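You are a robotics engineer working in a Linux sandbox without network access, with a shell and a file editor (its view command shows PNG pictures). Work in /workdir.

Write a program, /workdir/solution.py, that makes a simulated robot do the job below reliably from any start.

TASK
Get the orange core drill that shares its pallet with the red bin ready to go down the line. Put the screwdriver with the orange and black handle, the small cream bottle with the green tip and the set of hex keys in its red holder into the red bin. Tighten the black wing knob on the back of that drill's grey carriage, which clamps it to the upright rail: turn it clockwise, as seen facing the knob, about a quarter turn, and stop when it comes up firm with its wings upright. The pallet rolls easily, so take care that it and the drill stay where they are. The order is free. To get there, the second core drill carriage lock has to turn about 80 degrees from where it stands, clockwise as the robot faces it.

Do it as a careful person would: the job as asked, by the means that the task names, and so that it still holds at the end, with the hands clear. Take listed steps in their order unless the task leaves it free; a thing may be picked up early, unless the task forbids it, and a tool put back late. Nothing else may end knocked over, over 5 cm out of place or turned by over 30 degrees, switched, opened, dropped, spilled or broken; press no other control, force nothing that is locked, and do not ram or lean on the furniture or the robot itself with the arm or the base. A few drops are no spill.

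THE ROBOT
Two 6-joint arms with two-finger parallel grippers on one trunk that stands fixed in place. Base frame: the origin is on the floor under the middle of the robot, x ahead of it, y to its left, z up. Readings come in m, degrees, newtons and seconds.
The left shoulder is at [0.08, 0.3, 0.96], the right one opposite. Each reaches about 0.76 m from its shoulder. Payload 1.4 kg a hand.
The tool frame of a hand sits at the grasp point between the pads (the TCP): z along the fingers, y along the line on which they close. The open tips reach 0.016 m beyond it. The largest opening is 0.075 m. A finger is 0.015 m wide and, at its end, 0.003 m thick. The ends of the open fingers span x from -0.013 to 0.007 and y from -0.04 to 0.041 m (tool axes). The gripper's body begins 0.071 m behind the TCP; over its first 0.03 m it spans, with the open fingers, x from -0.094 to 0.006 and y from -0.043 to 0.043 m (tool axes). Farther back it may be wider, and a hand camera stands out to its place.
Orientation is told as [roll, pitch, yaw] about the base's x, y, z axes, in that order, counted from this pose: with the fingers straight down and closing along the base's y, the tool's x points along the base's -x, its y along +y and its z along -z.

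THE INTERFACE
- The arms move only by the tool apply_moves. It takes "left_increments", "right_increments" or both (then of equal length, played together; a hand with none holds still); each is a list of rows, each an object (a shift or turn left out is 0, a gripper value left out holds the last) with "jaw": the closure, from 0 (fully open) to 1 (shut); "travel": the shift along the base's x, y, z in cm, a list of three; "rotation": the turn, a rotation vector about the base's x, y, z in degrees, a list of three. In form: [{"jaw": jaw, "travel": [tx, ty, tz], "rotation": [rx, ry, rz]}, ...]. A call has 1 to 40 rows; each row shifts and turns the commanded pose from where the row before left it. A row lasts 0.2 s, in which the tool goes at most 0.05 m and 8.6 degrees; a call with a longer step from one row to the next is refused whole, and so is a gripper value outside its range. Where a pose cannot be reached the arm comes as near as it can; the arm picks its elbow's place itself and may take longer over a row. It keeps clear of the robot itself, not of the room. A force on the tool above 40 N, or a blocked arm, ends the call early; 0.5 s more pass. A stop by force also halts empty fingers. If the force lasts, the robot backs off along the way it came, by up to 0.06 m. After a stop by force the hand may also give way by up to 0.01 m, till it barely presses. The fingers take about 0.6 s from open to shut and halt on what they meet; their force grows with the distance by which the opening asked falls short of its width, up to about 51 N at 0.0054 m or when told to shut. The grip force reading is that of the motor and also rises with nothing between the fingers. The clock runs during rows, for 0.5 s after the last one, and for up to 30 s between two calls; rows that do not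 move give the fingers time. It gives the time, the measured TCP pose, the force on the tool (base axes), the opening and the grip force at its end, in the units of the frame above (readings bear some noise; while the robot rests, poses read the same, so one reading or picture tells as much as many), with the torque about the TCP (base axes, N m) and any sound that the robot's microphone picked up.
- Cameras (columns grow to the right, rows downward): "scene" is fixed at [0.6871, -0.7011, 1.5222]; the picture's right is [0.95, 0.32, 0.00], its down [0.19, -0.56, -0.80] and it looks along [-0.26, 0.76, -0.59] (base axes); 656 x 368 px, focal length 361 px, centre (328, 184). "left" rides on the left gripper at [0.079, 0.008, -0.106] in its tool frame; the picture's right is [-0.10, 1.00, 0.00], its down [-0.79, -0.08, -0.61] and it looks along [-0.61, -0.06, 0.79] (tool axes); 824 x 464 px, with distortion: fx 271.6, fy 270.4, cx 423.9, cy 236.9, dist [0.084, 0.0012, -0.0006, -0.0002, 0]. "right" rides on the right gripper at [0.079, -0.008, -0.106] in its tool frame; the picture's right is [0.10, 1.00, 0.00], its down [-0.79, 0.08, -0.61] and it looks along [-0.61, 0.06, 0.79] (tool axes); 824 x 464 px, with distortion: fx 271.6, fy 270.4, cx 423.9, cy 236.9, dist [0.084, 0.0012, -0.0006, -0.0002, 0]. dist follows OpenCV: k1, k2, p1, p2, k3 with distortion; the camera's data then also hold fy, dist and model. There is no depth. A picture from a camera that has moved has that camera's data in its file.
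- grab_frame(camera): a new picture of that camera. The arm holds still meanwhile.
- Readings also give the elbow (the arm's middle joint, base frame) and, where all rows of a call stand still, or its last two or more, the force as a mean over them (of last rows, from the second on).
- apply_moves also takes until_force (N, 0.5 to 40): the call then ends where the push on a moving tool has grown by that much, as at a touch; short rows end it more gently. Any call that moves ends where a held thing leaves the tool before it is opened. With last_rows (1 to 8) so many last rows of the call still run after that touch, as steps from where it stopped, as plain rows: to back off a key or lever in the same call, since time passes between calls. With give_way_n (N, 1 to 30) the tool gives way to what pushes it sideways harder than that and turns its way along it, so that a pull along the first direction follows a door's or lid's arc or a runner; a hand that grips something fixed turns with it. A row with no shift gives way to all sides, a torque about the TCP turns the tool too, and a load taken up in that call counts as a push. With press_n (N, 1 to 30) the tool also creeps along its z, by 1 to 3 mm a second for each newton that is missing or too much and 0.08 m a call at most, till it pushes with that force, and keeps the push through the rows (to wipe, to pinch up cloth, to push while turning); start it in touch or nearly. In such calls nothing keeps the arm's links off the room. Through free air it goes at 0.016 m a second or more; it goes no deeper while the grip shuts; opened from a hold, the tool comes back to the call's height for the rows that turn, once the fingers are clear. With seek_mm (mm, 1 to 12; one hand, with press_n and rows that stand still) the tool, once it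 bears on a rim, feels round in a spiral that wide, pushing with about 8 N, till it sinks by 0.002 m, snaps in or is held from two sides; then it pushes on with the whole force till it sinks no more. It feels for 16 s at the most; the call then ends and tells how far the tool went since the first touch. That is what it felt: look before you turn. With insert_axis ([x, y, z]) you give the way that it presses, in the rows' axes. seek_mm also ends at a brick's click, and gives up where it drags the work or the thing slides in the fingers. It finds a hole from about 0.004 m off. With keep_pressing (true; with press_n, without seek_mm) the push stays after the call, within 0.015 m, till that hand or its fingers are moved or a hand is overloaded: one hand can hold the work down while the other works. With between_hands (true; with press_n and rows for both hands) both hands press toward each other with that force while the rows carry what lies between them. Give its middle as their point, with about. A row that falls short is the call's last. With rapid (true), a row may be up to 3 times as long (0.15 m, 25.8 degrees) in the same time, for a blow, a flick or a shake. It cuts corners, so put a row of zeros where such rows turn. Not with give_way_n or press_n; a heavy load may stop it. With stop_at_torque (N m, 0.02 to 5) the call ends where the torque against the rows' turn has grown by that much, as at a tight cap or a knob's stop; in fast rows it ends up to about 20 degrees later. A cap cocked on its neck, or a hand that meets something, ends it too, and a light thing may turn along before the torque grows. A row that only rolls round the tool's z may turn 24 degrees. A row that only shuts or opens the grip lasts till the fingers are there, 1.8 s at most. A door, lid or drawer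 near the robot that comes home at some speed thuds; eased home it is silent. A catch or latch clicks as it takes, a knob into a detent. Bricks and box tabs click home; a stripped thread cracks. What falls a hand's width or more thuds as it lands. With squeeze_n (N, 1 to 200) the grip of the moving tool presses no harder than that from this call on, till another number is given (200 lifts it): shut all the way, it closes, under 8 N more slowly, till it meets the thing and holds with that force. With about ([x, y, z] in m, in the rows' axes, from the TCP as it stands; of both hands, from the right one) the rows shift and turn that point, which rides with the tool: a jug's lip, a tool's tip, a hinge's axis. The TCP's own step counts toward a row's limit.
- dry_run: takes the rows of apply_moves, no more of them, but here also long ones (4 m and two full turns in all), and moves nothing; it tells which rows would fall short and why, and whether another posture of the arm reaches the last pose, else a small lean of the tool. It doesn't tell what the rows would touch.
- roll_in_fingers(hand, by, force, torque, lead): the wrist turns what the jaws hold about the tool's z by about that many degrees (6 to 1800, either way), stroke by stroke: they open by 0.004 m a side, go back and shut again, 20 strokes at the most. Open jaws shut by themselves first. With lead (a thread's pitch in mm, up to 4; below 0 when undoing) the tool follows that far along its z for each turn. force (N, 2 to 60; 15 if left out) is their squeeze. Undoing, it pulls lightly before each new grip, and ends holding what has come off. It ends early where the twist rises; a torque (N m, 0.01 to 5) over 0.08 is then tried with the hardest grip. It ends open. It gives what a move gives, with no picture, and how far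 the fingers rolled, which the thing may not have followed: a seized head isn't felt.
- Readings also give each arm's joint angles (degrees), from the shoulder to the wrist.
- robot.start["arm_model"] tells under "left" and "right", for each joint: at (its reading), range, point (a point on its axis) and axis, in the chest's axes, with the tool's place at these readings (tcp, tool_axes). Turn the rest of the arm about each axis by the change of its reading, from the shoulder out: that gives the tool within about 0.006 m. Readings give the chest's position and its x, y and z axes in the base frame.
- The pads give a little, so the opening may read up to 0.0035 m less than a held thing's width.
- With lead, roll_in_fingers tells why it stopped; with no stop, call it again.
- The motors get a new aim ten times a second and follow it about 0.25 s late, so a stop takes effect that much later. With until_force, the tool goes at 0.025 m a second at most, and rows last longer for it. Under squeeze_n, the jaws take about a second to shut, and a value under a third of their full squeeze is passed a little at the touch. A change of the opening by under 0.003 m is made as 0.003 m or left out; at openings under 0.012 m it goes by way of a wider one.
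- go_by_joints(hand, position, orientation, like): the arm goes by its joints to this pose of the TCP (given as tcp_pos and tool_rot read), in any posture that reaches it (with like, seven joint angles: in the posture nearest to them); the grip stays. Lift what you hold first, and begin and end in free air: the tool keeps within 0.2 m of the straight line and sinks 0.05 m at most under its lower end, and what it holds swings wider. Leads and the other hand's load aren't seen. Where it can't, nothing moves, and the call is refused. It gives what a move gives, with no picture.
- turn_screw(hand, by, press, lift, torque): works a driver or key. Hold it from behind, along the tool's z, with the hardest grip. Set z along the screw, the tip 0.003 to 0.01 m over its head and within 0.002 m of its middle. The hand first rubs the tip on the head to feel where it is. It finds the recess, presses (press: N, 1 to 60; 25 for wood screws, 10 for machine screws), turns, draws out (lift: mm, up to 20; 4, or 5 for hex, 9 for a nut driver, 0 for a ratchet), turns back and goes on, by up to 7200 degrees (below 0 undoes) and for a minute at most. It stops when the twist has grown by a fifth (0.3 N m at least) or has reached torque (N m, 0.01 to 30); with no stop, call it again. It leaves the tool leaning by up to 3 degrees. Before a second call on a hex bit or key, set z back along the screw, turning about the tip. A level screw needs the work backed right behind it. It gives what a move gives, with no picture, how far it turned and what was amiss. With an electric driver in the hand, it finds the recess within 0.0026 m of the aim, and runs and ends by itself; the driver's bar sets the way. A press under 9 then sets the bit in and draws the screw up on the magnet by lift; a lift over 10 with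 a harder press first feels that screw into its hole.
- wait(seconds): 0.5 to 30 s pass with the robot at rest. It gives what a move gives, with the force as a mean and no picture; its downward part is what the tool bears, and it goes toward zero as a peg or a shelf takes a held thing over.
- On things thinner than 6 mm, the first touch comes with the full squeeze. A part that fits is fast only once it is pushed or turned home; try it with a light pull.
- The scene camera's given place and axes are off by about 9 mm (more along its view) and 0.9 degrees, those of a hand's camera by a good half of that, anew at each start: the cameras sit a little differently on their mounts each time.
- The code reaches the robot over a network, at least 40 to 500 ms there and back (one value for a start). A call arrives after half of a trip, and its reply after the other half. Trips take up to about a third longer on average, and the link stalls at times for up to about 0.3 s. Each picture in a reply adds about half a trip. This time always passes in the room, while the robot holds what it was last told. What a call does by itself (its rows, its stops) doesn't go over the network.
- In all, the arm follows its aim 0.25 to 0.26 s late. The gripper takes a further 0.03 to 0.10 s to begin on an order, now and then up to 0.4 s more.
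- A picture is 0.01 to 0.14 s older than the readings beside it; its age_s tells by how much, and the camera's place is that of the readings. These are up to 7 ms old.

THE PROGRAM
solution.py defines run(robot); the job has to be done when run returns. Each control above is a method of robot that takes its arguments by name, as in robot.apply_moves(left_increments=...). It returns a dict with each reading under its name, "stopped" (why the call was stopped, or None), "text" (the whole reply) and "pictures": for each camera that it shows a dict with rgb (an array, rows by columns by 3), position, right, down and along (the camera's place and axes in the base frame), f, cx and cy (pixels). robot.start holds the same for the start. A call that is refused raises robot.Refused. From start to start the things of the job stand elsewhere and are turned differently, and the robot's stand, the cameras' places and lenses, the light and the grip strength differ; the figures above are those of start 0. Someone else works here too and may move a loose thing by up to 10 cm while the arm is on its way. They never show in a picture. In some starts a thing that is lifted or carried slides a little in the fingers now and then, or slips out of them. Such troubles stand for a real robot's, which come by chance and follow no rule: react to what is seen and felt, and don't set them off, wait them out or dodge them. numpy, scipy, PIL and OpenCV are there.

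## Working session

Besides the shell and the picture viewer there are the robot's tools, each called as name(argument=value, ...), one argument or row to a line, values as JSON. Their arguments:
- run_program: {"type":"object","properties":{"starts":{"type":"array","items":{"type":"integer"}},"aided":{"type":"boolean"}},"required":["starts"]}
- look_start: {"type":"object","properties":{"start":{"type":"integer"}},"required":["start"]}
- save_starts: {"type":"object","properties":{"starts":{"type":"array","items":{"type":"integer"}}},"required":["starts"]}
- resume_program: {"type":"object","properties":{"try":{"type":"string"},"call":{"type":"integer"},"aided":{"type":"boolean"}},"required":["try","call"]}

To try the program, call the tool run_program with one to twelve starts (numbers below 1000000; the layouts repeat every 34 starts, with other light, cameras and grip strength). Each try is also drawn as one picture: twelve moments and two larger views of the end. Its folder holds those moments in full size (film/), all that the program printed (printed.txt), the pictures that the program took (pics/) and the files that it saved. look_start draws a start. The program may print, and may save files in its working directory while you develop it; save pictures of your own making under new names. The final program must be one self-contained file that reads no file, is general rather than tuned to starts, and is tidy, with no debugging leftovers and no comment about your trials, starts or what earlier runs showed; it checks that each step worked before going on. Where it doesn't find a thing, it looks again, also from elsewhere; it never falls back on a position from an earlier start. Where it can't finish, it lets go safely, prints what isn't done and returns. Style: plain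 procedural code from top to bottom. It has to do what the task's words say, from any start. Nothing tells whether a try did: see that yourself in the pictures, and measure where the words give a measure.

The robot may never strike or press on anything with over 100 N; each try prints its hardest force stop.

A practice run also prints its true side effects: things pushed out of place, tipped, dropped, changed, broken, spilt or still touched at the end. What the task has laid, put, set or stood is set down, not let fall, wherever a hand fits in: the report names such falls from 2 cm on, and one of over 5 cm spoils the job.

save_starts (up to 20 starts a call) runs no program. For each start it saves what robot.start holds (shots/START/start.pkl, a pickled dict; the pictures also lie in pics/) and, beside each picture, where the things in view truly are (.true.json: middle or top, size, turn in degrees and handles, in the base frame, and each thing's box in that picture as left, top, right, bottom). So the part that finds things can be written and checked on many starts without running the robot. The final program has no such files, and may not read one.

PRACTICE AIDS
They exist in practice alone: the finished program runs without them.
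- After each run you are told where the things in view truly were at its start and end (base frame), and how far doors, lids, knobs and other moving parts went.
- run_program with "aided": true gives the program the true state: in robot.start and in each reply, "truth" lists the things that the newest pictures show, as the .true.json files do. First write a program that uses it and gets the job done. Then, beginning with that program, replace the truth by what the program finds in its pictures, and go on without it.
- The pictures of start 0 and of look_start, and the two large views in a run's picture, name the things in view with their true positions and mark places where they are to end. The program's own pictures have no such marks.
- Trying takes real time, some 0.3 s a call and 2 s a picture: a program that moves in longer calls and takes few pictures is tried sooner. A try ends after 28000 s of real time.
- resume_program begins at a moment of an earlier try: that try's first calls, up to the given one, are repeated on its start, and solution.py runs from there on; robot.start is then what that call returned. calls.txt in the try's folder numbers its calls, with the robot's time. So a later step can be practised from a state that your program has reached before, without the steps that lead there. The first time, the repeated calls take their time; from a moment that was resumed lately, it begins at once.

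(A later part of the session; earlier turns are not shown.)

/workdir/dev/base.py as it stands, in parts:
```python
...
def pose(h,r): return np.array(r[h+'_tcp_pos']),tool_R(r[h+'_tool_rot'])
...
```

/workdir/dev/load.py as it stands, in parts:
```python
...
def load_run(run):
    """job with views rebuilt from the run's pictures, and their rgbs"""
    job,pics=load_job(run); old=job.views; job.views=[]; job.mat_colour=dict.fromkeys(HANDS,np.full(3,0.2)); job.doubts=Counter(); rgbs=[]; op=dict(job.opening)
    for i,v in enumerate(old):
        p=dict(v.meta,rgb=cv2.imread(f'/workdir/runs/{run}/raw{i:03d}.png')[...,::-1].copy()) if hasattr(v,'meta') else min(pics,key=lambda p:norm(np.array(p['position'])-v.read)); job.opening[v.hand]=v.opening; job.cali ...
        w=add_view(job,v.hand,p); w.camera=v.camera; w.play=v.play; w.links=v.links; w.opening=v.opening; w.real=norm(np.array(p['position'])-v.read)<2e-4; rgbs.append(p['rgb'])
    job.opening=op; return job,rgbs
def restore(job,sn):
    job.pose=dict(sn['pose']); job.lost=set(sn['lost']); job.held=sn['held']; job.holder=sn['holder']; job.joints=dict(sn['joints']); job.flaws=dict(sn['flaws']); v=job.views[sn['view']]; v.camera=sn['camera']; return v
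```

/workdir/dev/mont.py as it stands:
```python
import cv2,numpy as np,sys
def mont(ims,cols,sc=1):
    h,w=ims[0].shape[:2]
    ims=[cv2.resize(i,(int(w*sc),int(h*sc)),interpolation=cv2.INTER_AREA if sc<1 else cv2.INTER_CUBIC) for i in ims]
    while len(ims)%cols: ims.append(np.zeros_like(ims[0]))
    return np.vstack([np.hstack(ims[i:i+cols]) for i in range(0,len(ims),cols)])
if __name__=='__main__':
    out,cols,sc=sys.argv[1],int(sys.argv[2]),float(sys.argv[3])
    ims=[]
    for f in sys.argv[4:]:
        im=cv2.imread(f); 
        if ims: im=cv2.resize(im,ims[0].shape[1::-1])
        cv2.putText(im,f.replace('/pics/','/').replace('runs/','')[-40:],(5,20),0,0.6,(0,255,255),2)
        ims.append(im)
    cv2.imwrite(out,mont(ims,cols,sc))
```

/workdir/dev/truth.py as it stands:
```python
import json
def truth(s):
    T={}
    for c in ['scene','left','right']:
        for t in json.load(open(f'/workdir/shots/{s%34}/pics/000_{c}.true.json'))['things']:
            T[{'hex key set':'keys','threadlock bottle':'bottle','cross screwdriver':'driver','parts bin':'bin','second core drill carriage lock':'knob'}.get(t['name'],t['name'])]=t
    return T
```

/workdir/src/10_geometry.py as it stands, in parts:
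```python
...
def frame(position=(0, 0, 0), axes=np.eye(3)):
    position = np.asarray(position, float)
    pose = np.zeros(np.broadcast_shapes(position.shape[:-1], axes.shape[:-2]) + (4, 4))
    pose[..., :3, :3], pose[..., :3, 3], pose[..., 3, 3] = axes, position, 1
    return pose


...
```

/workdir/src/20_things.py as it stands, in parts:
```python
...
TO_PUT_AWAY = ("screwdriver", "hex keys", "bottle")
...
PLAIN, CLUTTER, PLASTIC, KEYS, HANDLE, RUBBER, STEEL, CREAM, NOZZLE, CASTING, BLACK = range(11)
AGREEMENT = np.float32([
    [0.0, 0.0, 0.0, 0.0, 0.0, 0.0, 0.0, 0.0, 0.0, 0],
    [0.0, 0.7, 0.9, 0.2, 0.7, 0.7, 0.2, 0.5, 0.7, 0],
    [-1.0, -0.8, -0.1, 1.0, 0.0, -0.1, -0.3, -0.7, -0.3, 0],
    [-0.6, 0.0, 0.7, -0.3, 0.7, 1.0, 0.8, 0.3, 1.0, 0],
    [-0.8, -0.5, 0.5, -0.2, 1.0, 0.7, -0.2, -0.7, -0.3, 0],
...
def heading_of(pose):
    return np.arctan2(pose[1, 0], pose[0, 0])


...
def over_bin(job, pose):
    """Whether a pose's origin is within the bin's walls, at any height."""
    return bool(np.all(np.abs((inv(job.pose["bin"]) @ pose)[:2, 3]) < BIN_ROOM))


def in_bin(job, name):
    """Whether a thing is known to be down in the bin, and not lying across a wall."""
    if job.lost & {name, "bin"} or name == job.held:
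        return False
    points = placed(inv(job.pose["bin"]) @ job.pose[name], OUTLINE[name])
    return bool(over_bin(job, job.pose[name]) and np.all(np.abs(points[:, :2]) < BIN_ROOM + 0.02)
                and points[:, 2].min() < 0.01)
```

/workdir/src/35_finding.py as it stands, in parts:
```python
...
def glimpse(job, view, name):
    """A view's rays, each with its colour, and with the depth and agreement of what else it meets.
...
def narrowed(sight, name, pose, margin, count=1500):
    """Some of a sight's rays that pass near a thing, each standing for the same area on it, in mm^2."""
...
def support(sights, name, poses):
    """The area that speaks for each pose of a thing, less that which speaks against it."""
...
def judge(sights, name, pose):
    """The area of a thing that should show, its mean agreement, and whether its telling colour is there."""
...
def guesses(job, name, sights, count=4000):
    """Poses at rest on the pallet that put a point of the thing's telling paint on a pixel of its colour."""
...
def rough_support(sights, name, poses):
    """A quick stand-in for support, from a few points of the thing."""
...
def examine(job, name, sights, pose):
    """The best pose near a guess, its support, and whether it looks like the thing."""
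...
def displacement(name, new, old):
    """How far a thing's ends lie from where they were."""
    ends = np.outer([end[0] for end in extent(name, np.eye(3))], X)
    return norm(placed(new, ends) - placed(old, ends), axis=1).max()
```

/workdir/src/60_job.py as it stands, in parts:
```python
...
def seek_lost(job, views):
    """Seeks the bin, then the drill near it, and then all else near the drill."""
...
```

View /workdir/out/a.png

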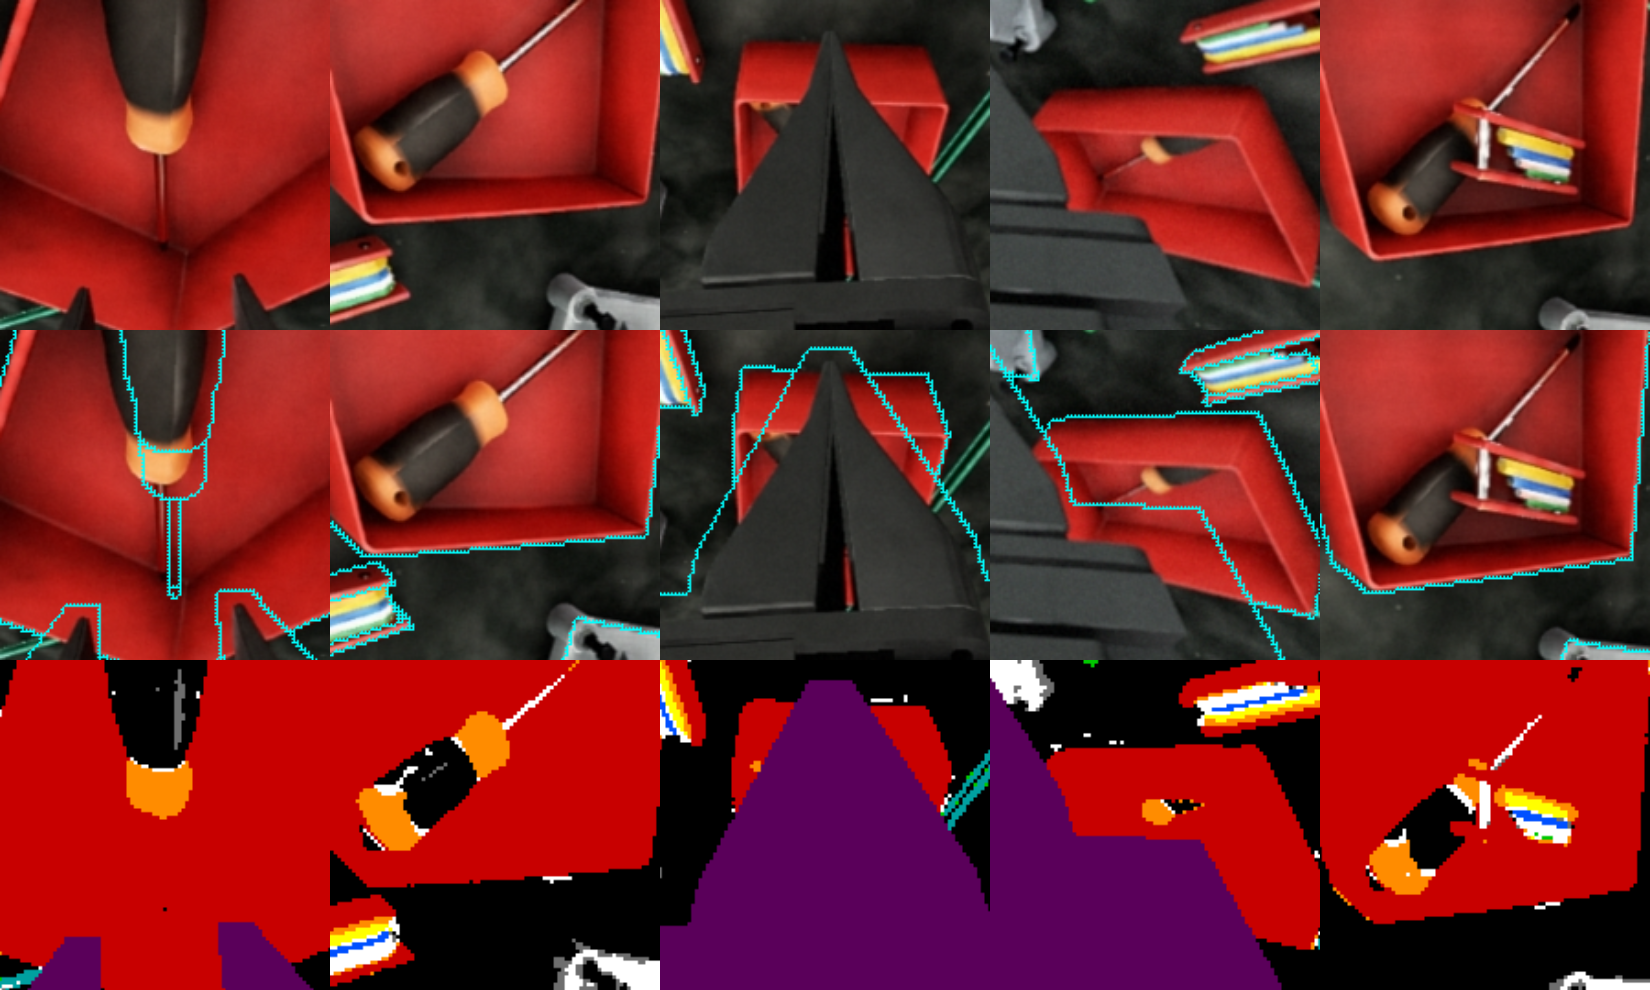

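```bash
cd /workdir/dev; cat > t3.py <<'E'
from load import *
job,rgbs=load_run('016_start18')
for vi,rng_,names in ((47,range(38,48),['screwdriver']),(65,range(56,66),['hex keys','screwdriver'])):
  for n in names:
    sn=[s for s in job.snapshots if s['view']==vi][-1]; restore(job,sn); views=[job.views[i] for i in rng_]
    t=sn['truth'][n]; print(n,t['centre'],t['yaw'],t['tilt'],job.lost)
    sights=[glimpse(job,v,n) for v in views]; poses=guesses(job,n,sights); sc=rough_support(sights,n,poses)
    print(len(poses),np.sort(sc)[::-1][:5]); 
    for i in np.argsort(-sc)[:4]:
        f=examine(job,n,sights,poses[i]); near=[narrowed(s,n,f.pose,0.009,300) for s in sights]
        print('  ',poses[i][:3,3],np.degrees(heading_of(poses[i])).round(),'->',f.pose[:3,3]*1000,np.degrees(heading_of(f.pose)).round(),f.support.round(),f.fits,judge(near,n,f.pose))
E
OMP_NUM_THREADS=1 python t3.py
```

```text
screwdriver [0.583, 0.206, 0.739] 48.0 22 {'screwdriver'}
4000 [-38.4 -38.7 -42.4 -43.  -43.5]
   [0.51 0.13 0.74] -130.0 -> [507.76 127.73 735.52] -131.0 906.0 True namespace(area=np.float64(8647.234467552735), agreement=np.float64(0.3782428929573065), telling=np.True_)
   [0.51 0.13 0.74] -129.0 -> [508.06 128.31 735.85] -131.0 1135.0 True namespace(area=np.float64(8643.238495873047), agreement=np.float64(0.3653819326753319), telling=np.True_)
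   [0.69 0.2  0.74] -83.0 -> [690.5  202.17 735.8 ] -76.0 -459.0 False namespace(area=np.float64(2204.7451982961425), agreement=np.float64(-0.20118098670998383), telling=np.False_)
   [0.73 0.32 0.74] 62.0 -> [713.8  330.58 735.8 ] 67.0 -1125.0 False namespace(area=np.float64(1985.5756235585939), agreement=np.float64(-0.5941455627619473), telling=np.False_)
hex keys [0.606, 0.192, 0.754] -175.0 19 {'screwdriver', 'hex keys'}
4000 [-19.  -33.1 -39.5 -43.2 -47.2]
   [0.5  0.16 0.74] 131.0 -> [493.37 167.68 741.55] 120.0 31.0 False namespace(area=np.float64(10657.362702416016), agreement=np.float64(0.7673018619178933), telling=np.False_)
   [0.66 0.24 0.73] 143.0 -> [653.89 248.23 735.31] 140.0 -164.0 False namespace(area=np.float64(11116.577302025391), agreement=np.float64(0.8738058754408999), telling=np.False_)
   [0.66 0.24 0.73] 133.0 -> [664.3  246.36 734.  ] 126.0 -141.0 False namespace(area=np.float64(10339.550244377686), agreement=np.float64(0.9005663949994479), telling=np.False_)
   [0.65 0.3  0.74] 144.0 -> [641.95 256.79 739.02] 146.0 -118.0 False namespace(area=np.float64(10774.918335960938), agreement=np.float64(0.9601770881534382), telling=np.False_)
screwdriver [0.585, 0.208, 0.739] 53.0 14 {'screwdriver', 'hex keys'}
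3466 [-11.2 -11.3 -12.  -12.9 -14.8]
   [ 0.72 -0.35  0.74] -158.0 -> [ 717.74 -349.36  735.8 ] 178.0 1451.0 False namespace(area=np.float64(3830.3265161977542), agreement=np.float64(0.3665748173498371), telling=np.False_)
   [ 0.75 -0.34  0.74] -160.0 -> [ 768.07 -349.63  735.8 ] 178.0 1152.0 False namespace(area=np.float64(3621.884217308594), agreement=np.float64(0.2915963128330465), telling=np.False_)
   [ 0.73 -0.35  0.74] -21.0 -> [ 722.75 -350.89  735.8 ] 3.0 263.0 False namespace(area=np.float64(4931.940735863282), agreement=np.float64(0.038994369188512575), telling=np.False_)
   [ 0.78 -0.34  0.74] -17.0 -> [ 779.95 -351.84  735.8 ] 4.0 696.0 False namespace(area=np.float64(3715.0633249746097), agreement=np.float64(0.18410345167012132), telling=np.False_)
```

```bash
cd /workdir; cat > dev/lost.py <<'E'
# first look at which each thing turns LOST
import sys,glob,re
for d in sorted(glob.glob(f'/workdir/runs/{sys.argv[1]}_*')):
    prev=set(); last=''
    for l in open(d+'/log.txt'):
        if ' look ' in l:
            now=set(re.findall(r'(\w+) +LOST',l))
            if now-prev: print(d.split('/')[-1],now-prev,l[:22],'| before:',last.strip()[:70])
            prev=now
        if 'search' in l and 'False' in l: print('      ',l.strip())
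        if 'search' in l and 'True' in l: prev=prev-{l.split('search ')[1][:4].strip()}
        last=l
E
python dev/lost.py 016 | grep -v -E "^016_start18|\[ *[3-9][0-9][0-9]\].*False"; cut -c1-175 runs/016_start28/log.txt | awk -F'[][]' '$2>205 && $2<296' | grep -v jaw;  cut -c1-175 runs/016_start11/log.txt | awk -F'[][]' '$2>185 && $2<215' | grep -v jaw
```

```text
016_start10 {'scre'} [  198] look 25 left l | before: [  188] SETBACK call 84 the left arm was stopped
016_start11 {'bin'} [  209] look 27 left l | before: [  205]   jaw left 62 -> 62.0
016_start11 {'hex'} [  220] look 28 left l | before: [  220]   jaw left 0 -> 0.0
016_start11 {'scre'} [  238] look 32 left l | before: [  234] look 31 left links 6 play 0.7: bin LOST | knob 3,3,-2 -0.7 | b
016_start25 {'bott'} [  198] look 26 left l | before: [  198]   glide left [555.4 231.3 840. ] err [-0.1 -0.9 -1.2] 0.2 F [-
016_start25 {'hex'} [  293] look 39 left l | before: [  285] SETBACK call 130 the left arm was stopped
016_start26 {'scre'} [  180] look 22 right  | before: [  180]   glide right [529.5 100.4 841.9] err [ 0.6  0.6 -2. ] 2.8 F [
016_start28 {'scre'} [  151] look 20 right  | before: [  151]    TRUTH moved screwdriver [ 91. -38.  -8.] tilt 6
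016_start28 {'scre'} [  292] look 35 left l | before: [  287]   jaw left 63 -> 63.1
016_start33 {'scre'} [  217] look 26 left l | before: [  217]   glide left [547.5  81.8 841.8] err [-1.7  1.8 -0.5] 0.3 F [-
016_start4 {'scre'} [  125] look 20 left l | before: [  125]   glide left [ 530.  -147.1  779.1] err [ 0.7 -2.6  3.1] 0.6 F
016_start4 {'hex'} [  273] look 38 left l | before: [  273]   glide left [631.7 205.7 837.3] err [-1.  -0.5 -1.3] 0.1 F [-
016_start5 {'scre'} [  120] look 20 right  | before: [  120]   glide right [ 566.  -317.6  780.7] err [-0.5  1.5 -1.8] 0.1 
[  210] look 28 right links 6 play 0.6: bin -2,4,0 0.6 | knob -3,5,1 1.6 | bott -1,2,0 | hex  -3,4,0 0.1 | scre LOST 
[  217] look 29 right links 6 play 0.6: bin -1,4,0 -0.1 | knob -3,5,1 1.6 | bott -2,3,0 | hex  -2,4,0 0.4 | scre LOST 
[  222] look 30 right links 6 play 1.0: bin -0,2,0 0.1 | knob -3,5,1 1.6 | bott -2,3,0 | hex  -2,4,0 0.9 | scre LOST 
[  222]   search screwdriver 10 True
[  222] PLAN call 87 screwdriver right bin=False cost 11.3 tilt 46 open 53 spot [ 449.6 -148.6  737.2] drop 1
[  238] look 31 right links 6 play 1.0: bin -2,3,0 -0.9 | knob -3,5,1 1.6 | bott -2,3,0 | hex  -2,3,0 0.2 | scre -1,5,1 -2.1 
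[  242]   glide right [ 682.4 -222.2  782. ] err [-1.7  0.8 -0.9] 0.5 F [1.1, 1.1, 1.3] w 53.2
[  242] look 32 right links 6 play 0.8: bin -3,3,0 -0.9 | knob -3,5,1 1.6 | bott -2,3,0 | hex  -2,4,0 0.2 | scre -1,5,1 -1.9 
[  249]   glide right [ 685.3 -226.2  742.9] err [-1.1 -0.4 -2.5] 0.2 F [-7.3, -0.6, 4.0] w 53.2
[  253]   glide right [ 684.3 -226.9  830.6] err [-0.6  0.  -2. ] 0.1 F [0.1, 1.1, -2.8] w 31.9
[  258] look 33 right links 2 play 0.4: bin -4,5,0 -0.4 | knob -3,5,1 1.6 | bott -3,5,0 | hex  -3,2,0 0.3 | scre -8,-1,-0 -9.6 grip [ 23.8  -0.  -16.7]
[  258] PLAN call 99 screwdriver right bin=False cost 7.6 tilt 46 open 53 spot [ 448.9 -147.3  737.2] drop 1
[  266]   glide right [ 438.1 -120.7  817.3] err [ 0.1 -0.1  0.2] 0.1 F [3.1, -0.4, -2.3] w 31.9
[  270]   glide right [ 438.1 -120.7  742.3] err [-2.8 -1.8 -1. ] 0.7 F [-1.9, 0.2, 1.1] w 31.9
[  273]    TRUTH moved screwdriver [-6. -4. -1.] tilt 21 
[  275]   glide right [ 433.3 -123.2  770.8] err [-1.1 -0.5  0.8] 0.1 F [3.0, 0.6, -1.7] w 44.8
[  276]   glide right [ 432.3 -123.8  831.6] err [-0.5 -0.3  1.5] 0.1 F [1.1, 0.1, -2.3] w 44.8
[  276] look 34 right links 5 play 0.3: bin -3,4,0 0.0 | knob -3,5,1 1.6 | bott -3,3,0 | hex  -3,2,0 0.5 | scre -4,1,1 -7.8 
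[  276] PLAN call 109 screwdriver left bin=True cost 5.1 tilt 22 open 63 spot [503.6 160.1 744.1] drop 5
[  292] look 35 left links 6 play 0.8: bin -3,4,0 0.0 | knob -3,5,1 1.6 | bott -3,4,0 | hex  -3,2,0 0.5 | scre LOST 
[  292] SETBACK call 113 the place of the screwdriver has changed
[  189]   glide right [542.7 147.6 768.5] err [ 0.4 -0.5 -1.1] 0.2 F [-5.2, -4.8, 0.1] w 36.3
[  191]    TRUTH moved hex keys [-2.  0. -2.] tilt 11 
[  192]   glide right [541.8 147.9 796.8] err [-1.3  0.1 -1.2] 0.3 F [2.8, 1.5, -1.2] w 49.3
[  194]   glide right [540.5 148.  855.6] err [ 0.1  0.5 -1.4] 0.2 F [1.4, 0.2, -2.3] w 49.3
[  194] look 26 right links 0 play 0.0: bin 5,15,0 0.9 | knob 3,3,-2 -0.7 | bott 7,1,0 | hex  4,10,-1 0.9 | scre 2,14,4 1.9 
[  194] PLAN call 89 bottle left bin=True cost 2.2 tilt 38 open 62 spot [617.2 154.1 787. ] drop 2
[  209] look 27 left links 6 play 0.7: bin LOST | knob 3,3,-2 -0.7 | bott 5,2,0 | hex  4,10,-1 0.9 | scre 2,1,-0 0.4 
[  209] SETBACK call 93 the place of the bin has changed
```

```bash
cd /workdir; python - <<'E'
import sys; sys.path.insert(0,'/workdir/dev'); from sub import sub
sub('35','''    return SimpleNamespace(view=view, eye=eye, ways=ways, colours=colours, depth=depth,
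                           explained=np.maximum(AGREEMENT[paint, colours], 0) * (name != "knob"))''','''    explained = np.maximum(AGREEMENT[paint, colours], np.float32(-0.5) * (paint == PLASTIC)) * (name != "knob")
    return SimpleNamespace(view=view, eye=eye, ways=ways, colours=colours, depth=depth, explained=explained)''')
sub('35','''    while np.any(scores > 0) and len(found) < 4:''','''    while np.any(np.isfinite(scores)) and len(found) < 4:''')
sub('35','''        scores[alike] = 0
        found.append(examine(job, name, sights, pose))
''','''        scores[alike] = -np.inf
        found.append(examine(job, name, sights, pose))
    if name in job.pose and over_bin(job, job.pose[name]):
        found.append(examine(job, name, sights, job.pose[name]))
''')
sub('35','''    doubtful = displacement(name, best, pose) > 0.015 or not (fits or verdict.telling)''','''    moved = displacement(name, best, pose) > (0.025 if over_bin(job, pose) else 0.015)
    doubtful = moved or not (fits or verdict.telling)''')
sub('40','''        for other in set(TO_PUT_AWAY) - job.lost - {name}:''','''        for other in job.pose.keys() & TO_PUT_AWAY - {name}:''') if False else None
sub('40','''        for other in set(TO_PUT_AWAY) - job.lost - {name}:''','''        for other in (job.pose.keys() & TO_PUT_AWAY) - {name}:''')
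E
cat > dev/t3.py <<'E'
from load import *
C=[('016_start18',38),('016_start18',56),('016_start18',72),('016_start26',23),('016_start33',27),('016_start4',39),('016_start11',28),('016_start25',27)]
for run,a in C[int(sys.argv[1])::2]:
    job,rgbs=load_run(run); sn=[s for s in job.snapshots if s['view']==a+9][-1]; views=job.views[a:a+10]
    for forget in (0,1):
      for rep in range(2):
        restore(job,sn); job.held=None; inside=[n for n in TO_PUT_AWAY if over_bin(job,frame(sn['truth'][n]['centre']))]; job.lost=set(inside)
        if forget:
            for n in inside: del job.pose[n]
        t=time.time(); seek_lost(job,views); off=job.pose['bin'][:3,3]-sn['truth']['bin']['centre']; o=[]
        for n in inside:
            T=sn['truth'][n]
            if n in job.lost: o.append(n[:3]+' LOST'); continue
            j=judge([narrowed(glimpse(job,v,n),n,job.pose[n],0.009,300) for v in views],n,job.pose[n])
            o.append(f"{n[:3]} {((job.pose[n][:3,3]-off-T['centre'])*1000).round()} {(np.degrees(heading_of(job.pose[n]))-T['yaw']+90)%180-90 if n!='bottle' else 0:.0f} a{j.agreement:.2f} {in_bin(job,n)}")
        print(run,a,'forget' if forget else '      ',' | '.join(o),f'{time.time()-t:.0f}s',flush=True)
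E
cd dev; export OMP_NUM_THREADS=1; (timeout 570 python t3.py 0 > /tmp/a.txt 2>&1 & timeout 570 python t3.py 1 > /tmp/b.txt 2>&1; wait); cat /tmp/a.txt /tmp/b.txt
```

```text
016_start18 38        scr [-5. -2. -4.] 2 a0.81 True 3s
016_start18 38        scr [-4. -2. -5.] 1 a0.83 True 3s
016_start18 38 forget scr [-4. -2. -5.] 1 a0.83 True 3s
016_start18 38 forget scr [-4. -1. -5.] 2 a0.85 True 3s
016_start18 72        scr [-2. -2. -7.] -0 a0.81 True | hex [-2. -0.  1.] 1 a0.84 True | bot [-2. -0. -0.] 0 a0.71 True 10s
016_start18 72        scr [-3. -2. -6.] 0 a0.80 True | hex [-2. -1.  1.] 0 a0.82 True | bot [-2. -1.  1.] 0 a0.72 True 10s
016_start18 72 forget scr [-3. -2. -6.] 0 a0.80 True | hex [-1.  0.  0.] 1 a0.83 True | bot [-1. -1.  1.] 0 a0.71 True 10s
016_start18 72 forget scr [-3. -2. -6.] -0 a0.81 True | hex [-3. -1.  2.] 1 a0.82 True | bot [-1. -1. -2.] 0 a0.72 True 10s
016_start33 27        scr [-4. -3. -3.] 1 a0.81 True 3s
016_start33 27        scr [-4. -3. -3.] 1 a0.80 True 3s
016_start33 27 forget scr [-4. -3. -4.] 2 a0.79 True 3s
016_start33 27 forget scr [-4. -3. -4.] 1 a0.82 True 3s
016_start11 28        scr [  3. -13.  -1.] -0 a0.74 True | hex [ -1. -16.   2.] -0 a0.86 True 8s
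016_start11 28        scr [  3. -13.  -1.] 0 a0.75 True | hex [ -1. -15.   1.] -0 a0.85 True 9s
016_start11 28 forget scr [  3. -13.  -1.] -1 a0.74 True | hex [ -1. -15.   2.] 0 a0.85 True 8s
016_start11 28 forget scr [  4. -13.  -2.] -1 a0.72 True | hex [11.  2. 10.] -3 a0.73 True 8s
016_start18 56        scr [-1. -1. -6.] -0 a0.77 True | hex [-3.  2.  1.] 1 a0.87 True 8s
016_start18 56        scr [-2. -1. -6.] -1 a0.77 True | hex [-4.  2.  1.] 1 a0.88 True 8s
016_start18 56 forget scr [-2. -1. -5.] -1 a0.79 True | hex [-4.  1.  2.] 2 a0.86 True 7s
016_start18 56 forget scr [-1. -1. -6.] -1 a0.76 True | hex [-3.  2.  1.] 1 a0.89 True 7s
016_start26 23        scr [-2. -0. -4.] 1 a0.87 True 3s
016_start26 23        scr [-3. -0. -3.] 1 a0.87 True 3s
016_start26 23 forget scr [-2.  0. -5.] 1 a0.85 True 3s
016_start26 23 forget scr [-2. -0. -3.] 1 a0.84 True 3s
016_start4 39        scr [-6. -5. -5.] -0 a0.88 True | hex [-4.  1. -2.] -1 a0.85 True 7s
016_start4 39        scr [-6. -5. -5.] -0 a0.87 True | hex [-5.  2. -0.] -3 a0.84 True 7s
016_start4 39 forget scr [-5. -4. -6.] -0 a0.84 True | hex [-4.  2. -1.] -1 a0.87 True 6s
016_start4 39 forget scr [-6. -5. -6.] 0 a0.86 True | hex [-6. -0.  1.] 1 a0.86 True 6s
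016_start25 27        scr [0. 2. 0.] -1 a0.84 True 3s
016_start25 27        scr [ 1.  2. -1.] -1 a0.83 True 3s
016_start25 27 forget scr [ 0.  3. -1.] 0 a0.79 True 2s
016_start25 27 forget scr [ 1.  3. -2.] -0 a0.81 True 3s
```

```bash
cd /workdir && ls && wc -l src/*.py && cat dev/build.sh && ls runs 2>/dev/null | tail -5; ls
```

```text
dev
old
out
pics
runs
shots
solution.py
src
start0
  163 src/10_geometry.py
  175 src/20_things.py
  179 src/30_pictures.py
  210 src/35_finding.py
  316 src/40_planning.py
  187 src/50_moving.py
  290 src/60_job.py
 1520 total
#!/bin/bash
cd /workdir; python - "$@" <<'P'
import glob,sys
s='\n\n\n'.join(open(f).read().strip('\n') for f in sorted(glob.glob('src/*.py')))+'\n'
if sys.argv[1:]: s+=''.join(open(f'dev/{a}.py').read() for a in sys.argv[1:])
open('solution.py','w').write(s); compile(s,'s','exec'); print(len(s.split('\n')),'lines')
P
016_start3
016_start32
016_start33
016_start4
016_start5
dev
old
out
pics
runs
shots
solution.py
src
start0
```

```bash
cd /workdir && cat src/10_geometry.py src/20_things.py
```

```text
"""Puts the screwdriver, the hex keys and the bottle into the red bin, and tightens the wing knob.

The arms' readings are some degrees off, so the program first calibrates them by matching the
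texture of the pallet's mat between its pictures. Things are found by fitting painted shapes to
those pictures. Each thing is then gripped, carried and set down, by way of a second place on the
pallet where one hand can't do it all. Lengths are in m and angles in radians; a pose is a 4 x 4
matrix, and most functions take a stack of poses as well as a single one.
"""
from collections import Counter
from contextlib import suppress
from functools import cache
from types import SimpleNamespace

import cv2
import numpy as np
from numpy.linalg import inv, norm
from scipy.spatial.transform import Rotation

X, Y, Z = np.eye(3)
DEG = np.pi / 180
rng = np.random.default_rng(0)


# ---------------------------------------------------------------- poses

def turn(vector):
    """The rotation matrix of a rotation vector."""
    vector = np.array(vector, float)
    return Rotation.from_rotvec(vector.reshape(-1, 3)).as_matrix().reshape(vector.shape + (3,))


def about(axis, angle):
    return turn(np.multiply.outer(angle, axis))


def frame(position=(0, 0, 0), axes=np.eye(3)):
    position = np.asarray(position, float)
    pose = np.zeros(np.broadcast_shapes(position.shape[:-1], axes.shape[:-2]) + (4, 4))
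    pose[..., :3, :3], pose[..., :3, 3], pose[..., 3, 3] = axes, position, 1
    return pose


def nudged(pose, step):
    """The pose shifted by step[:3] and turned about its own origin by step[3:]."""
    return frame(pose[..., :3, 3] + step[..., :3], turn(step[..., 3:]) @ pose[..., :3, :3])


def difference(new, old):
    """The step that nudges old onto new."""
    axes = new[..., :3, :3] @ old[..., :3, :3].swapaxes(-1, -2)
    spin = Rotation.from_matrix(axes.reshape(-1, 3, 3)).as_rotvec().reshape(axes.shape[:-1])
    return np.concatenate([new[..., :3, 3] - old[..., :3, 3], spin], -1)


def placed(pose, points):
    """Points of the pose's own frame, in the frame around it."""
    return points @ pose[..., :3, :3].swapaxes(-1, -2) + pose[..., None, :3, 3]


def unit(vector):
    return vector / np.maximum(norm(vector, axis=-1, keepdims=True), 1e-9)


def swing(old, new):
    """The shortest turn that takes the direction old to new."""
    angle = np.arccos(np.clip((unit(old) * unit(new)).sum(-1, keepdims=True), -1, 1))
    return turn(unit(np.cross(old, new)) * angle)


def hand_axes(heading, tilt, roll=0.0):
    """The tool's axes with the fingers tilted from straight down toward a heading."""
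    return about(Z, heading) @ about(Y, np.pi - tilt) @ about(Z, roll)


# ---------------------------------------------------------------- the arms

HANDS = {"left": 1, "right": -1}
SHOULDER, UPPER_ARM, WRIST = 0.02, 0.264, 0.074
FOREARM = np.array([-0.06, 0, 0.245])
WRIST_TO_TCP = np.array([0.044, 0, 0.1663])
STRAIGHT_ELBOW = np.arctan2(-FOREARM[0], FOREARM[2])
LOWEST = np.array([-148, -88, 26, -88, -88, -118]) * DEG
HIGHEST = np.array([148, 118, 175, 88, 88, 118]) * DEG
FULL_OPENING = 0.075
PARKED = (25, 10, 105, 45, 0, 0)

# What may be amiss with an arm: six joint offsets, then the shift and turn of its camera's
# mount and of its base. These are their usual sizes, and that of the play in each picture.
FLAW_SIZE = np.r_[np.array([0.5, 0.8, 0.5, 2.3, 2.0, 2.3]) * DEG,
                  [0.005] * 3, [0.5 * DEG] * 3, [0.006] * 3, [0.8 * DEG] * 3]
PLAY_SIZE = 0.12 * DEG
NO_FLAWS = np.zeros(18)


def mirrored(hand, degrees):
    """Joint angles given in degrees for the left arm, for either arm."""
    return np.array(degrees) * DEG * np.where([1, 0, 0, 0, 1, 1], HANDS[hand], 1)


def arm_base(hand, flaws):
    middle = np.array([0.5, 0, 0.75])
    return nudged(frame(middle), flaws[..., 12:]) @ frame([0.06, 0.3 * HANDS[hand], 0.96] - middle)


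def arm_frames(hand, flaws, joints):
    """The poses of the elbow, the wrist and the tool at these joint readings."""
    a = np.moveaxis(joints + flaws[..., :6], -1, 0)
    shoulder = (arm_base(hand, flaws) @ frame(axes=about(Z, a[0]))
                @ frame(SHOULDER * X, about(Y, a[1])))
    elbow = shoulder @ frame(UPPER_ARM * Z, about(Y, a[2]))
    wrist = elbow @ frame(FOREARM, about(Y, a[3]))
    tool = wrist @ frame(WRIST * Z, about(X, a[4]) @ about(Z, a[5])) @ frame(WRIST_TO_TCP)
    return elbow, wrist, tool


def tool_pose(hand, flaws, joints):
    return arm_frames(hand, flaws, joints)[2]


def joints_for(hand, flaws, tool):
    """The joint readings that put the tool there, or as near as a nearly straight elbow gets it."""
    hub = inv(arm_base(hand, flaws)) @ tool @ frame(-WRIST_TO_TCP)
    x, y, z = np.moveaxis(hub[..., :3, 3], -1, 0)
    heading = np.arctan2(y, x)
    axes = about(Z, -heading) @ hub[..., :3, :3]
    pitch = np.arctan2(axes[..., 0, 2], axes[..., 2, 2]) % (2 * np.pi)
    sideways = np.arcsin(np.clip(-axes[..., 1, 2], -1, 1))
    roll = np.arctan2(axes[..., 1, 0], axes[..., 1, 1])
    out, up = np.hypot(x, y) - SHOULDER - WRIST * np.sin(pitch), z - WRIST * np.cos(pitch)
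    fore = norm(FOREARM)
    bend = np.arccos(np.clip((out**2 + up**2 - UPPER_ARM**2 - fore**2) / (2 * UPPER_ARM * fore), -1, 0.984))
    lift = np.arctan2(out, up) - np.arctan2(fore * np.sin(bend), UPPER_ARM + fore * np.cos(bend))
    elbow = bend + STRAIGHT_ELBOW
    return np.stack([heading, lift, elbow, pitch - lift - elbow, sideways, roll], -1) - flaws[:6]


# One finger's edges as seen from its pad, and balls (x, y, z, radius) that cover the rest.
FINGER = np.array([[x, y, z] for z, back, thick in (
    (16, -9, 3), (8, -14, 4), (0, -20, 5.5), (-8, -25, 7), (-16, -32, 9.5), (-25, -40, 13), (-34, -49, 17),
    (-43, -58, 21), (-52, -68, 24), (-62, -78, 24), (-71, -88, 24))
    for x, y in ((6, 0), (6, thick), (back / 2, thick * 0.8), (back, 2))]) / 1000
PALM = np.array([[x, y, -0.081, 0.02] for x in (-0.076, -0.044, -0.012) for y in (-0.028, 0, 0.028)]
                + [[-0.044, 0, z, 0.036] for z in (-0.115, -0.14, -0.17)]
                + [[x, 0, -0.122, 0.009] for x in (0.0, 0.018, 0.036, 0.054, 0.07)]
                + [[0.088, 0, -0.117, 0.022]])
WRIST_BALLS = np.array([[0, 0, 0, 0.048], [-0.03, 0, 0.035, 0.035], [-0.065, 0, 0.07, 0.042]])
FOREARM_BALLS = np.array([[0, 0, 0, 0.055]] + [[-0.06, 0, z, 0.04] for z in (0.06, 0.12, 0.18)])
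ARM_RADII = np.r_[np.zeros(2 * len(FINGER)), PALM[:, 3], WRIST_BALLS[:, 3], FOREARM_BALLS[:, 3]]


def finger_points(opening):
    """Both fingers' edges in the tool's frame."""
    finger = FINGER + np.multiply.outer(np.asarray(opening) / 2, Y)[..., None, :]
    return np.concatenate([finger, finger * [1, -1, 1]], -2)


def arm_points(hand, flaws, joints, opening):
    """The middles of the balls of ARM_RADII."""
    elbow, wrist, tool = arm_frames(hand, flaws, joints)
    return np.concatenate([placed(tool, finger_points(opening)), placed(tool, PALM[:, :3]),
                           placed(wrist, WRIST_BALLS[:, :3]), placed(elbow, FOREARM_BALLS[:, :3])], -2)


# ---------------------------------------------------------------- the things

MAT_Z = 0.72
BIN_SIZE = np.array([0.2, 0.14, 0.07])
BIN_WALL = 0.003
BIN_ROOM = BIN_SIZE[:2] / 2 - BIN_WALL
KNOB_HEIGHT = 0.374
TO_PUT_AWAY = ("screwdriver", "hex keys", "bottle")

# What a pixel can look like, and how much better than the bare mat each paint (a row) explains that.
# The first two paints only hide what is behind them, and tell nothing about where a thing is.
DARK, GREY, PALE, RED, ORANGE, YELLOW, GREEN, TEAL, BLUE, UNSEEN = range(10)
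PLAIN, CLUTTER, PLASTIC, KEYS, HANDLE, RUBBER, STEEL, CREAM, NOZZLE, CASTING, BLACK = range(11)
AGREEMENT = np.float32([
    [0.0, 0.0, 0.0, 0.0, 0.0, 0.0, 0.0, 0.0, 0.0, 0],
    [0.0, 0.7, 0.9, 0.2, 0.7, 0.7, 0.2, 0.5, 0.7, 0],
    [-1.0, -0.8, -0.1, 1.0, 0.0, -0.1, -0.3, -0.7, -0.3, 0],
    [-0.6, 0.0, 0.7, -0.3, 0.7, 1.0, 0.8, 0.3, 1.0, 0],
    [-0.8, -0.5, 0.5, -0.2, 1.0, 0.7, -0.2, -0.7, -0.3, 0],
    [0.0, 0.1, 0.0, -0.2, -0.3, -0.3, -0.1, -0.3, -0.3, 0],
    [-0.2, 0.7, 1.0, 0.8, 0.2, 0.0, -0.2, -0.2, 0.0, 0],
    [-1.0, 0.4, 1.0, -0.5, 0.6, 0.6, -0.3, -0.7, -0.3, 0],
    [-0.2, -0.8, -0.5, -0.8, -0.8, -0.5, 1.0, 0.3, -0.8, 0],
    [-0.5, 0.8, 1.0, 0.0, 0.0, 0.0, -0.1, -0.7, 0.3, 0],
    [1.0, -1.0, -1.0, -1.0, -1.0, -1.0, -1.0, -1.0, -1.0, 0]])


def block(paint, middle, size, is_round=False):
    """A part of a thing, given in mm: a box, or the cylinder along x that fits into it."""
    return SimpleNamespace(paint=paint, middle=np.float32(middle) / 1000, half=np.float32(size) / 2000,
                           is_round=is_round)


def rod(paint, start, end, radius):
    return block(paint, ((start + end) / 2, 0, 0), (end - start, 2 * radius, 2 * radius), True)


# Each thing's long axis is its x. The drill's origin is on the mat under the knob.
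# cue: the paint and the colours to seek it by; rests: the ways it can lie; span: where along x to
# grip it; lean: how far a grip may well lean about x; squeeze and weight: in newtons.
LYING, STANDING = np.eye(3), about(Y, -np.pi / 2)
THINGS = {
    "bin": SimpleNamespace(
        parts=[block(PLASTIC, (0, 0, -33.5), (200, 140, 3))]
        + [block(PLASTIC, (98.5 * side, 0, 0), (3, 140, 70)) for side in (-1, 1)]
        + [block(PLASTIC, (0, 68.5 * side, 0), (200, 3, 70)) for side in (-1, 1)],
        cue=(PLASTIC, [RED]), rests=[LYING]),
    "drill": SimpleNamespace(
        parts=[block(CLUTTER, (118, 0, 18), (192, 158, 36)), block(CASTING, (118, 0, 37), (192, 158, 2)),
               block(CLUTTER, (58, 0, 64), (62, 62, 52)), block(CASTING, (58, 0, 185), (46, 50, 190)),
               block(CLUTTER, (58, 0, 640), (46, 50, 340)), block(CLUTTER, (92, 12, 374), (140, 110, 190)),
               block(CLUTTER, (230, 0, 400), (220, 160, 480))]
        + [block(CLUTTER, (x, y, 57), (22, 22, 38)) for x in (34, 202) for y in (-66, 66)],
        cue=(CASTING, [GREY, PALE]), rests=[LYING]),
    "knob": SimpleNamespace(
        parts=[block(BLACK, (0, 0, 0), (16, 36, 6)), rod(BLACK, 8, 20, 3)], cue=(BLACK, [DARK])),
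    "bottle": SimpleNamespace(
        parts=[rod(CREAM, -62.5, 17, 19), rod(CREAM, 17, 22, 15.5), rod(CREAM, 22, 28, 11),
               rod(NOZZLE, 28, 39, 7), rod(NOZZLE, 39, 51, 5.5), rod(NOZZLE, 51, 62.5, 4)],
        cue=(NOZZLE, [GREEN]), rests=[STANDING, LYING], span=(-0.03, 0.008), lean=25 * DEG,
        squeeze=25, weight=0.5),
    "hex keys": SimpleNamespace(
        parts=[block(PLASTIC, (0, 16 * side, 0), (105, 4, 28)) for side in (-1, 1)]
        + [block(KEYS, (-11, -6, 8), (72, 14, 7)), block(KEYS, (-19, 7, 8), (56, 12, 6)),
           block(KEYS, (-41, 0, 2), (14, 26, 15)), block(STEEL, (40, 0, 0), (4, 28, 4)),
           block(PLAIN, (-2, 0, -5), (64, 28, 17))],
        cue=(KEYS, [ORANGE, YELLOW, BLUE, PALE]), rests=about(X, np.arange(4) * np.pi / 2), span=(-0.042, 0.042),
        lean=9 * DEG, squeeze=40, weight=2.0),
    "screwdriver": SimpleNamespace(
        parts=[rod(HANDLE, -102, -96, 10.5), rod(HANDLE, -96, -81, 15.3), rod(RUBBER, -81, -45, 15.8),
               rod(RUBBER, -45, -25, 14), rod(HANDLE, -25, 1, 13), rod(STEEL, 1, 89, 3), rod(RUBBER, 89, 102, 2.5),
               rod(PLAIN, 102, 109, 2.5)],  # Spare room for the tip, which would stay on a rim that it met.
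        cue=(HANDLE, [ORANGE]), rests=[LYING], span=(-0.085, -0.012), lean=25 * DEG,
        squeeze=40, weight=0.8),
}


def surface(name, step):
    """Points about a step apart on a thing's parts, and the paint of each."""
    points, paints = [], []
    for part in THINGS[name].parts:
        x, y, z = (np.linspace(-half, half, int(2 * half / step) + 2) for half in part.half)
        if part.is_round:
            angles = np.linspace(0, 2 * np.pi, 4 * len(y) - 4, endpoint=False)
            rim = part.half[1] * np.c_[np.cos(angles), np.sin(angles)]
        else:
            rim = [(a, b) for a in y for b in z if a in y[[0, -1]] or b in z[[0, -1]]]
        points += [part.middle + (along, *across) for along in x for across in rim]
        paints += [part.paint] * (len(x) * len(rim))
    return np.array(points), np.array(paints)


OUTLINE = {name: surface(name, 0.014 if name in TO_PUT_AWAY else 0.03)[0] for name in THINGS}


def extent(name, axes):
    """The lowest and highest coordinates of a thing about its origin, turned so."""
    lows, highs = [], []
    for part in THINGS[name].parts:
        reach = np.abs(axes) * part.half
        reach = reach[..., 0] + norm(reach[..., 1:], 2 if part.is_round else 1, axis=-1)
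        lows.append(axes @ part.middle - reach)
        highs.append(axes @ part.middle + reach)
    return np.min(lows, 0), np.max(highs, 0)


def underside(name, pose):
    """The height of a thing's lowest point."""
    return pose[..., 2, 3] + extent(name, pose[..., :3, :3])[0][..., 2]


def body_of(name, pose):
    """The middle of the part by which a thing is gripped, which is also about where its weight is."""
    return pose[..., :3, 3] + np.mean(getattr(THINGS[name], "span", 0)) * pose[..., :3, 0]


def heading_of(pose):
    return np.arctan2(pose[1, 0], pose[0, 0])


def at_rest(name, pose, rest, floor=MAT_Z):
    """A thing's pose when it rests in one of its ways, under this pose and headed like it."""
    return frame([*pose[:2, 3], floor - extent(name, rest)[0][2]], about(Z, heading_of(pose)) @ rest)


def solids(name, pose):
    return [(pose @ frame(part.middle), part.half, part.is_round) for part in THINGS[name].parts]


def distance(points, boxes):
    """How far each point is from the nearest solid."""
    flat = np.float32(points.reshape(-1, 3).T)
    nearest = np.ones(flat.shape[1], np.float32)
    for pose, half, is_round in boxes:
        back, half = np.float32(inv(pose)), np.float32(half)
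        inside = np.abs(back[:3, :3] @ flat + back[:3, 3:])
        if is_round:
            inside = np.array([inside[0], np.sqrt(inside[1]**2 + inside[2]**2)])
        nearest = np.minimum(nearest, (np.maximum(inside - half[:len(inside), None], 0)**2).sum(0))
    return np.sqrt(nearest).reshape(points.shape[:-1])


def cast(parts, pose, eye, ways, margin=0.0):
    """How far along each ray (a column of ways) the parts are first met, and the paint there."""
    back = np.float32(inv(pose))
    origin = back[..., :3, :3] @ np.float32(eye)[:, None] + back[..., :3, 3:]
    ways = back[..., :3, :3] @ ways + np.float32(1e-9)
    per_metre, across = 1 / ways, (ways[..., 1:, :]**2).sum(-2)
    depth, paint = np.full(across.shape, np.inf, np.float32), np.zeros(across.shape, np.uint8)
    for part in parts:
        start, half, flat = origin - part.middle[:, None], part.half + margin, 1 if part.is_round else 3
        middle = -start[..., :flat, :] * per_metre[..., :flat, :]
        through = half[:flat, None] * np.abs(per_metre[..., :flat, :])
        enter, leave = (middle - through).max(-2), (middle + through).min(-2)
        if part.is_round:
            middle = -(start[..., 1:, :] * ways[..., 1:, :]).sum(-2) / across
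            through = np.sqrt(np.maximum(middle**2 - ((start[..., 1:, :]**2).sum(-2) - half[1]**2) / across, 0))
            enter, leave = np.maximum(enter, middle - through), np.minimum(leave, middle + through)
        first = (enter < leave) & (leave > 0) & (enter < depth)
        depth[first], paint[first] = enter[first], part.paint
    return depth, paint


def over_bin(job, pose):
    """Whether a pose's origin is within the bin's walls, at any height."""
    return bool(np.all(np.abs((inv(job.pose["bin"]) @ pose)[:2, 3]) < BIN_ROOM))


def in_bin(job, name):
    """Whether a thing is known to be down in the bin, and not lying across a wall."""
    if job.lost & {name, "bin"} or name == job.held:
        return False
    points = placed(inv(job.pose["bin"]) @ job.pose[name], OUTLINE[name])
    return bool(over_bin(job, job.pose[name]) and np.all(np.abs(points[:, :2]) < BIN_ROOM + 0.02)
                and points[:, 2].min() < 0.01)
```

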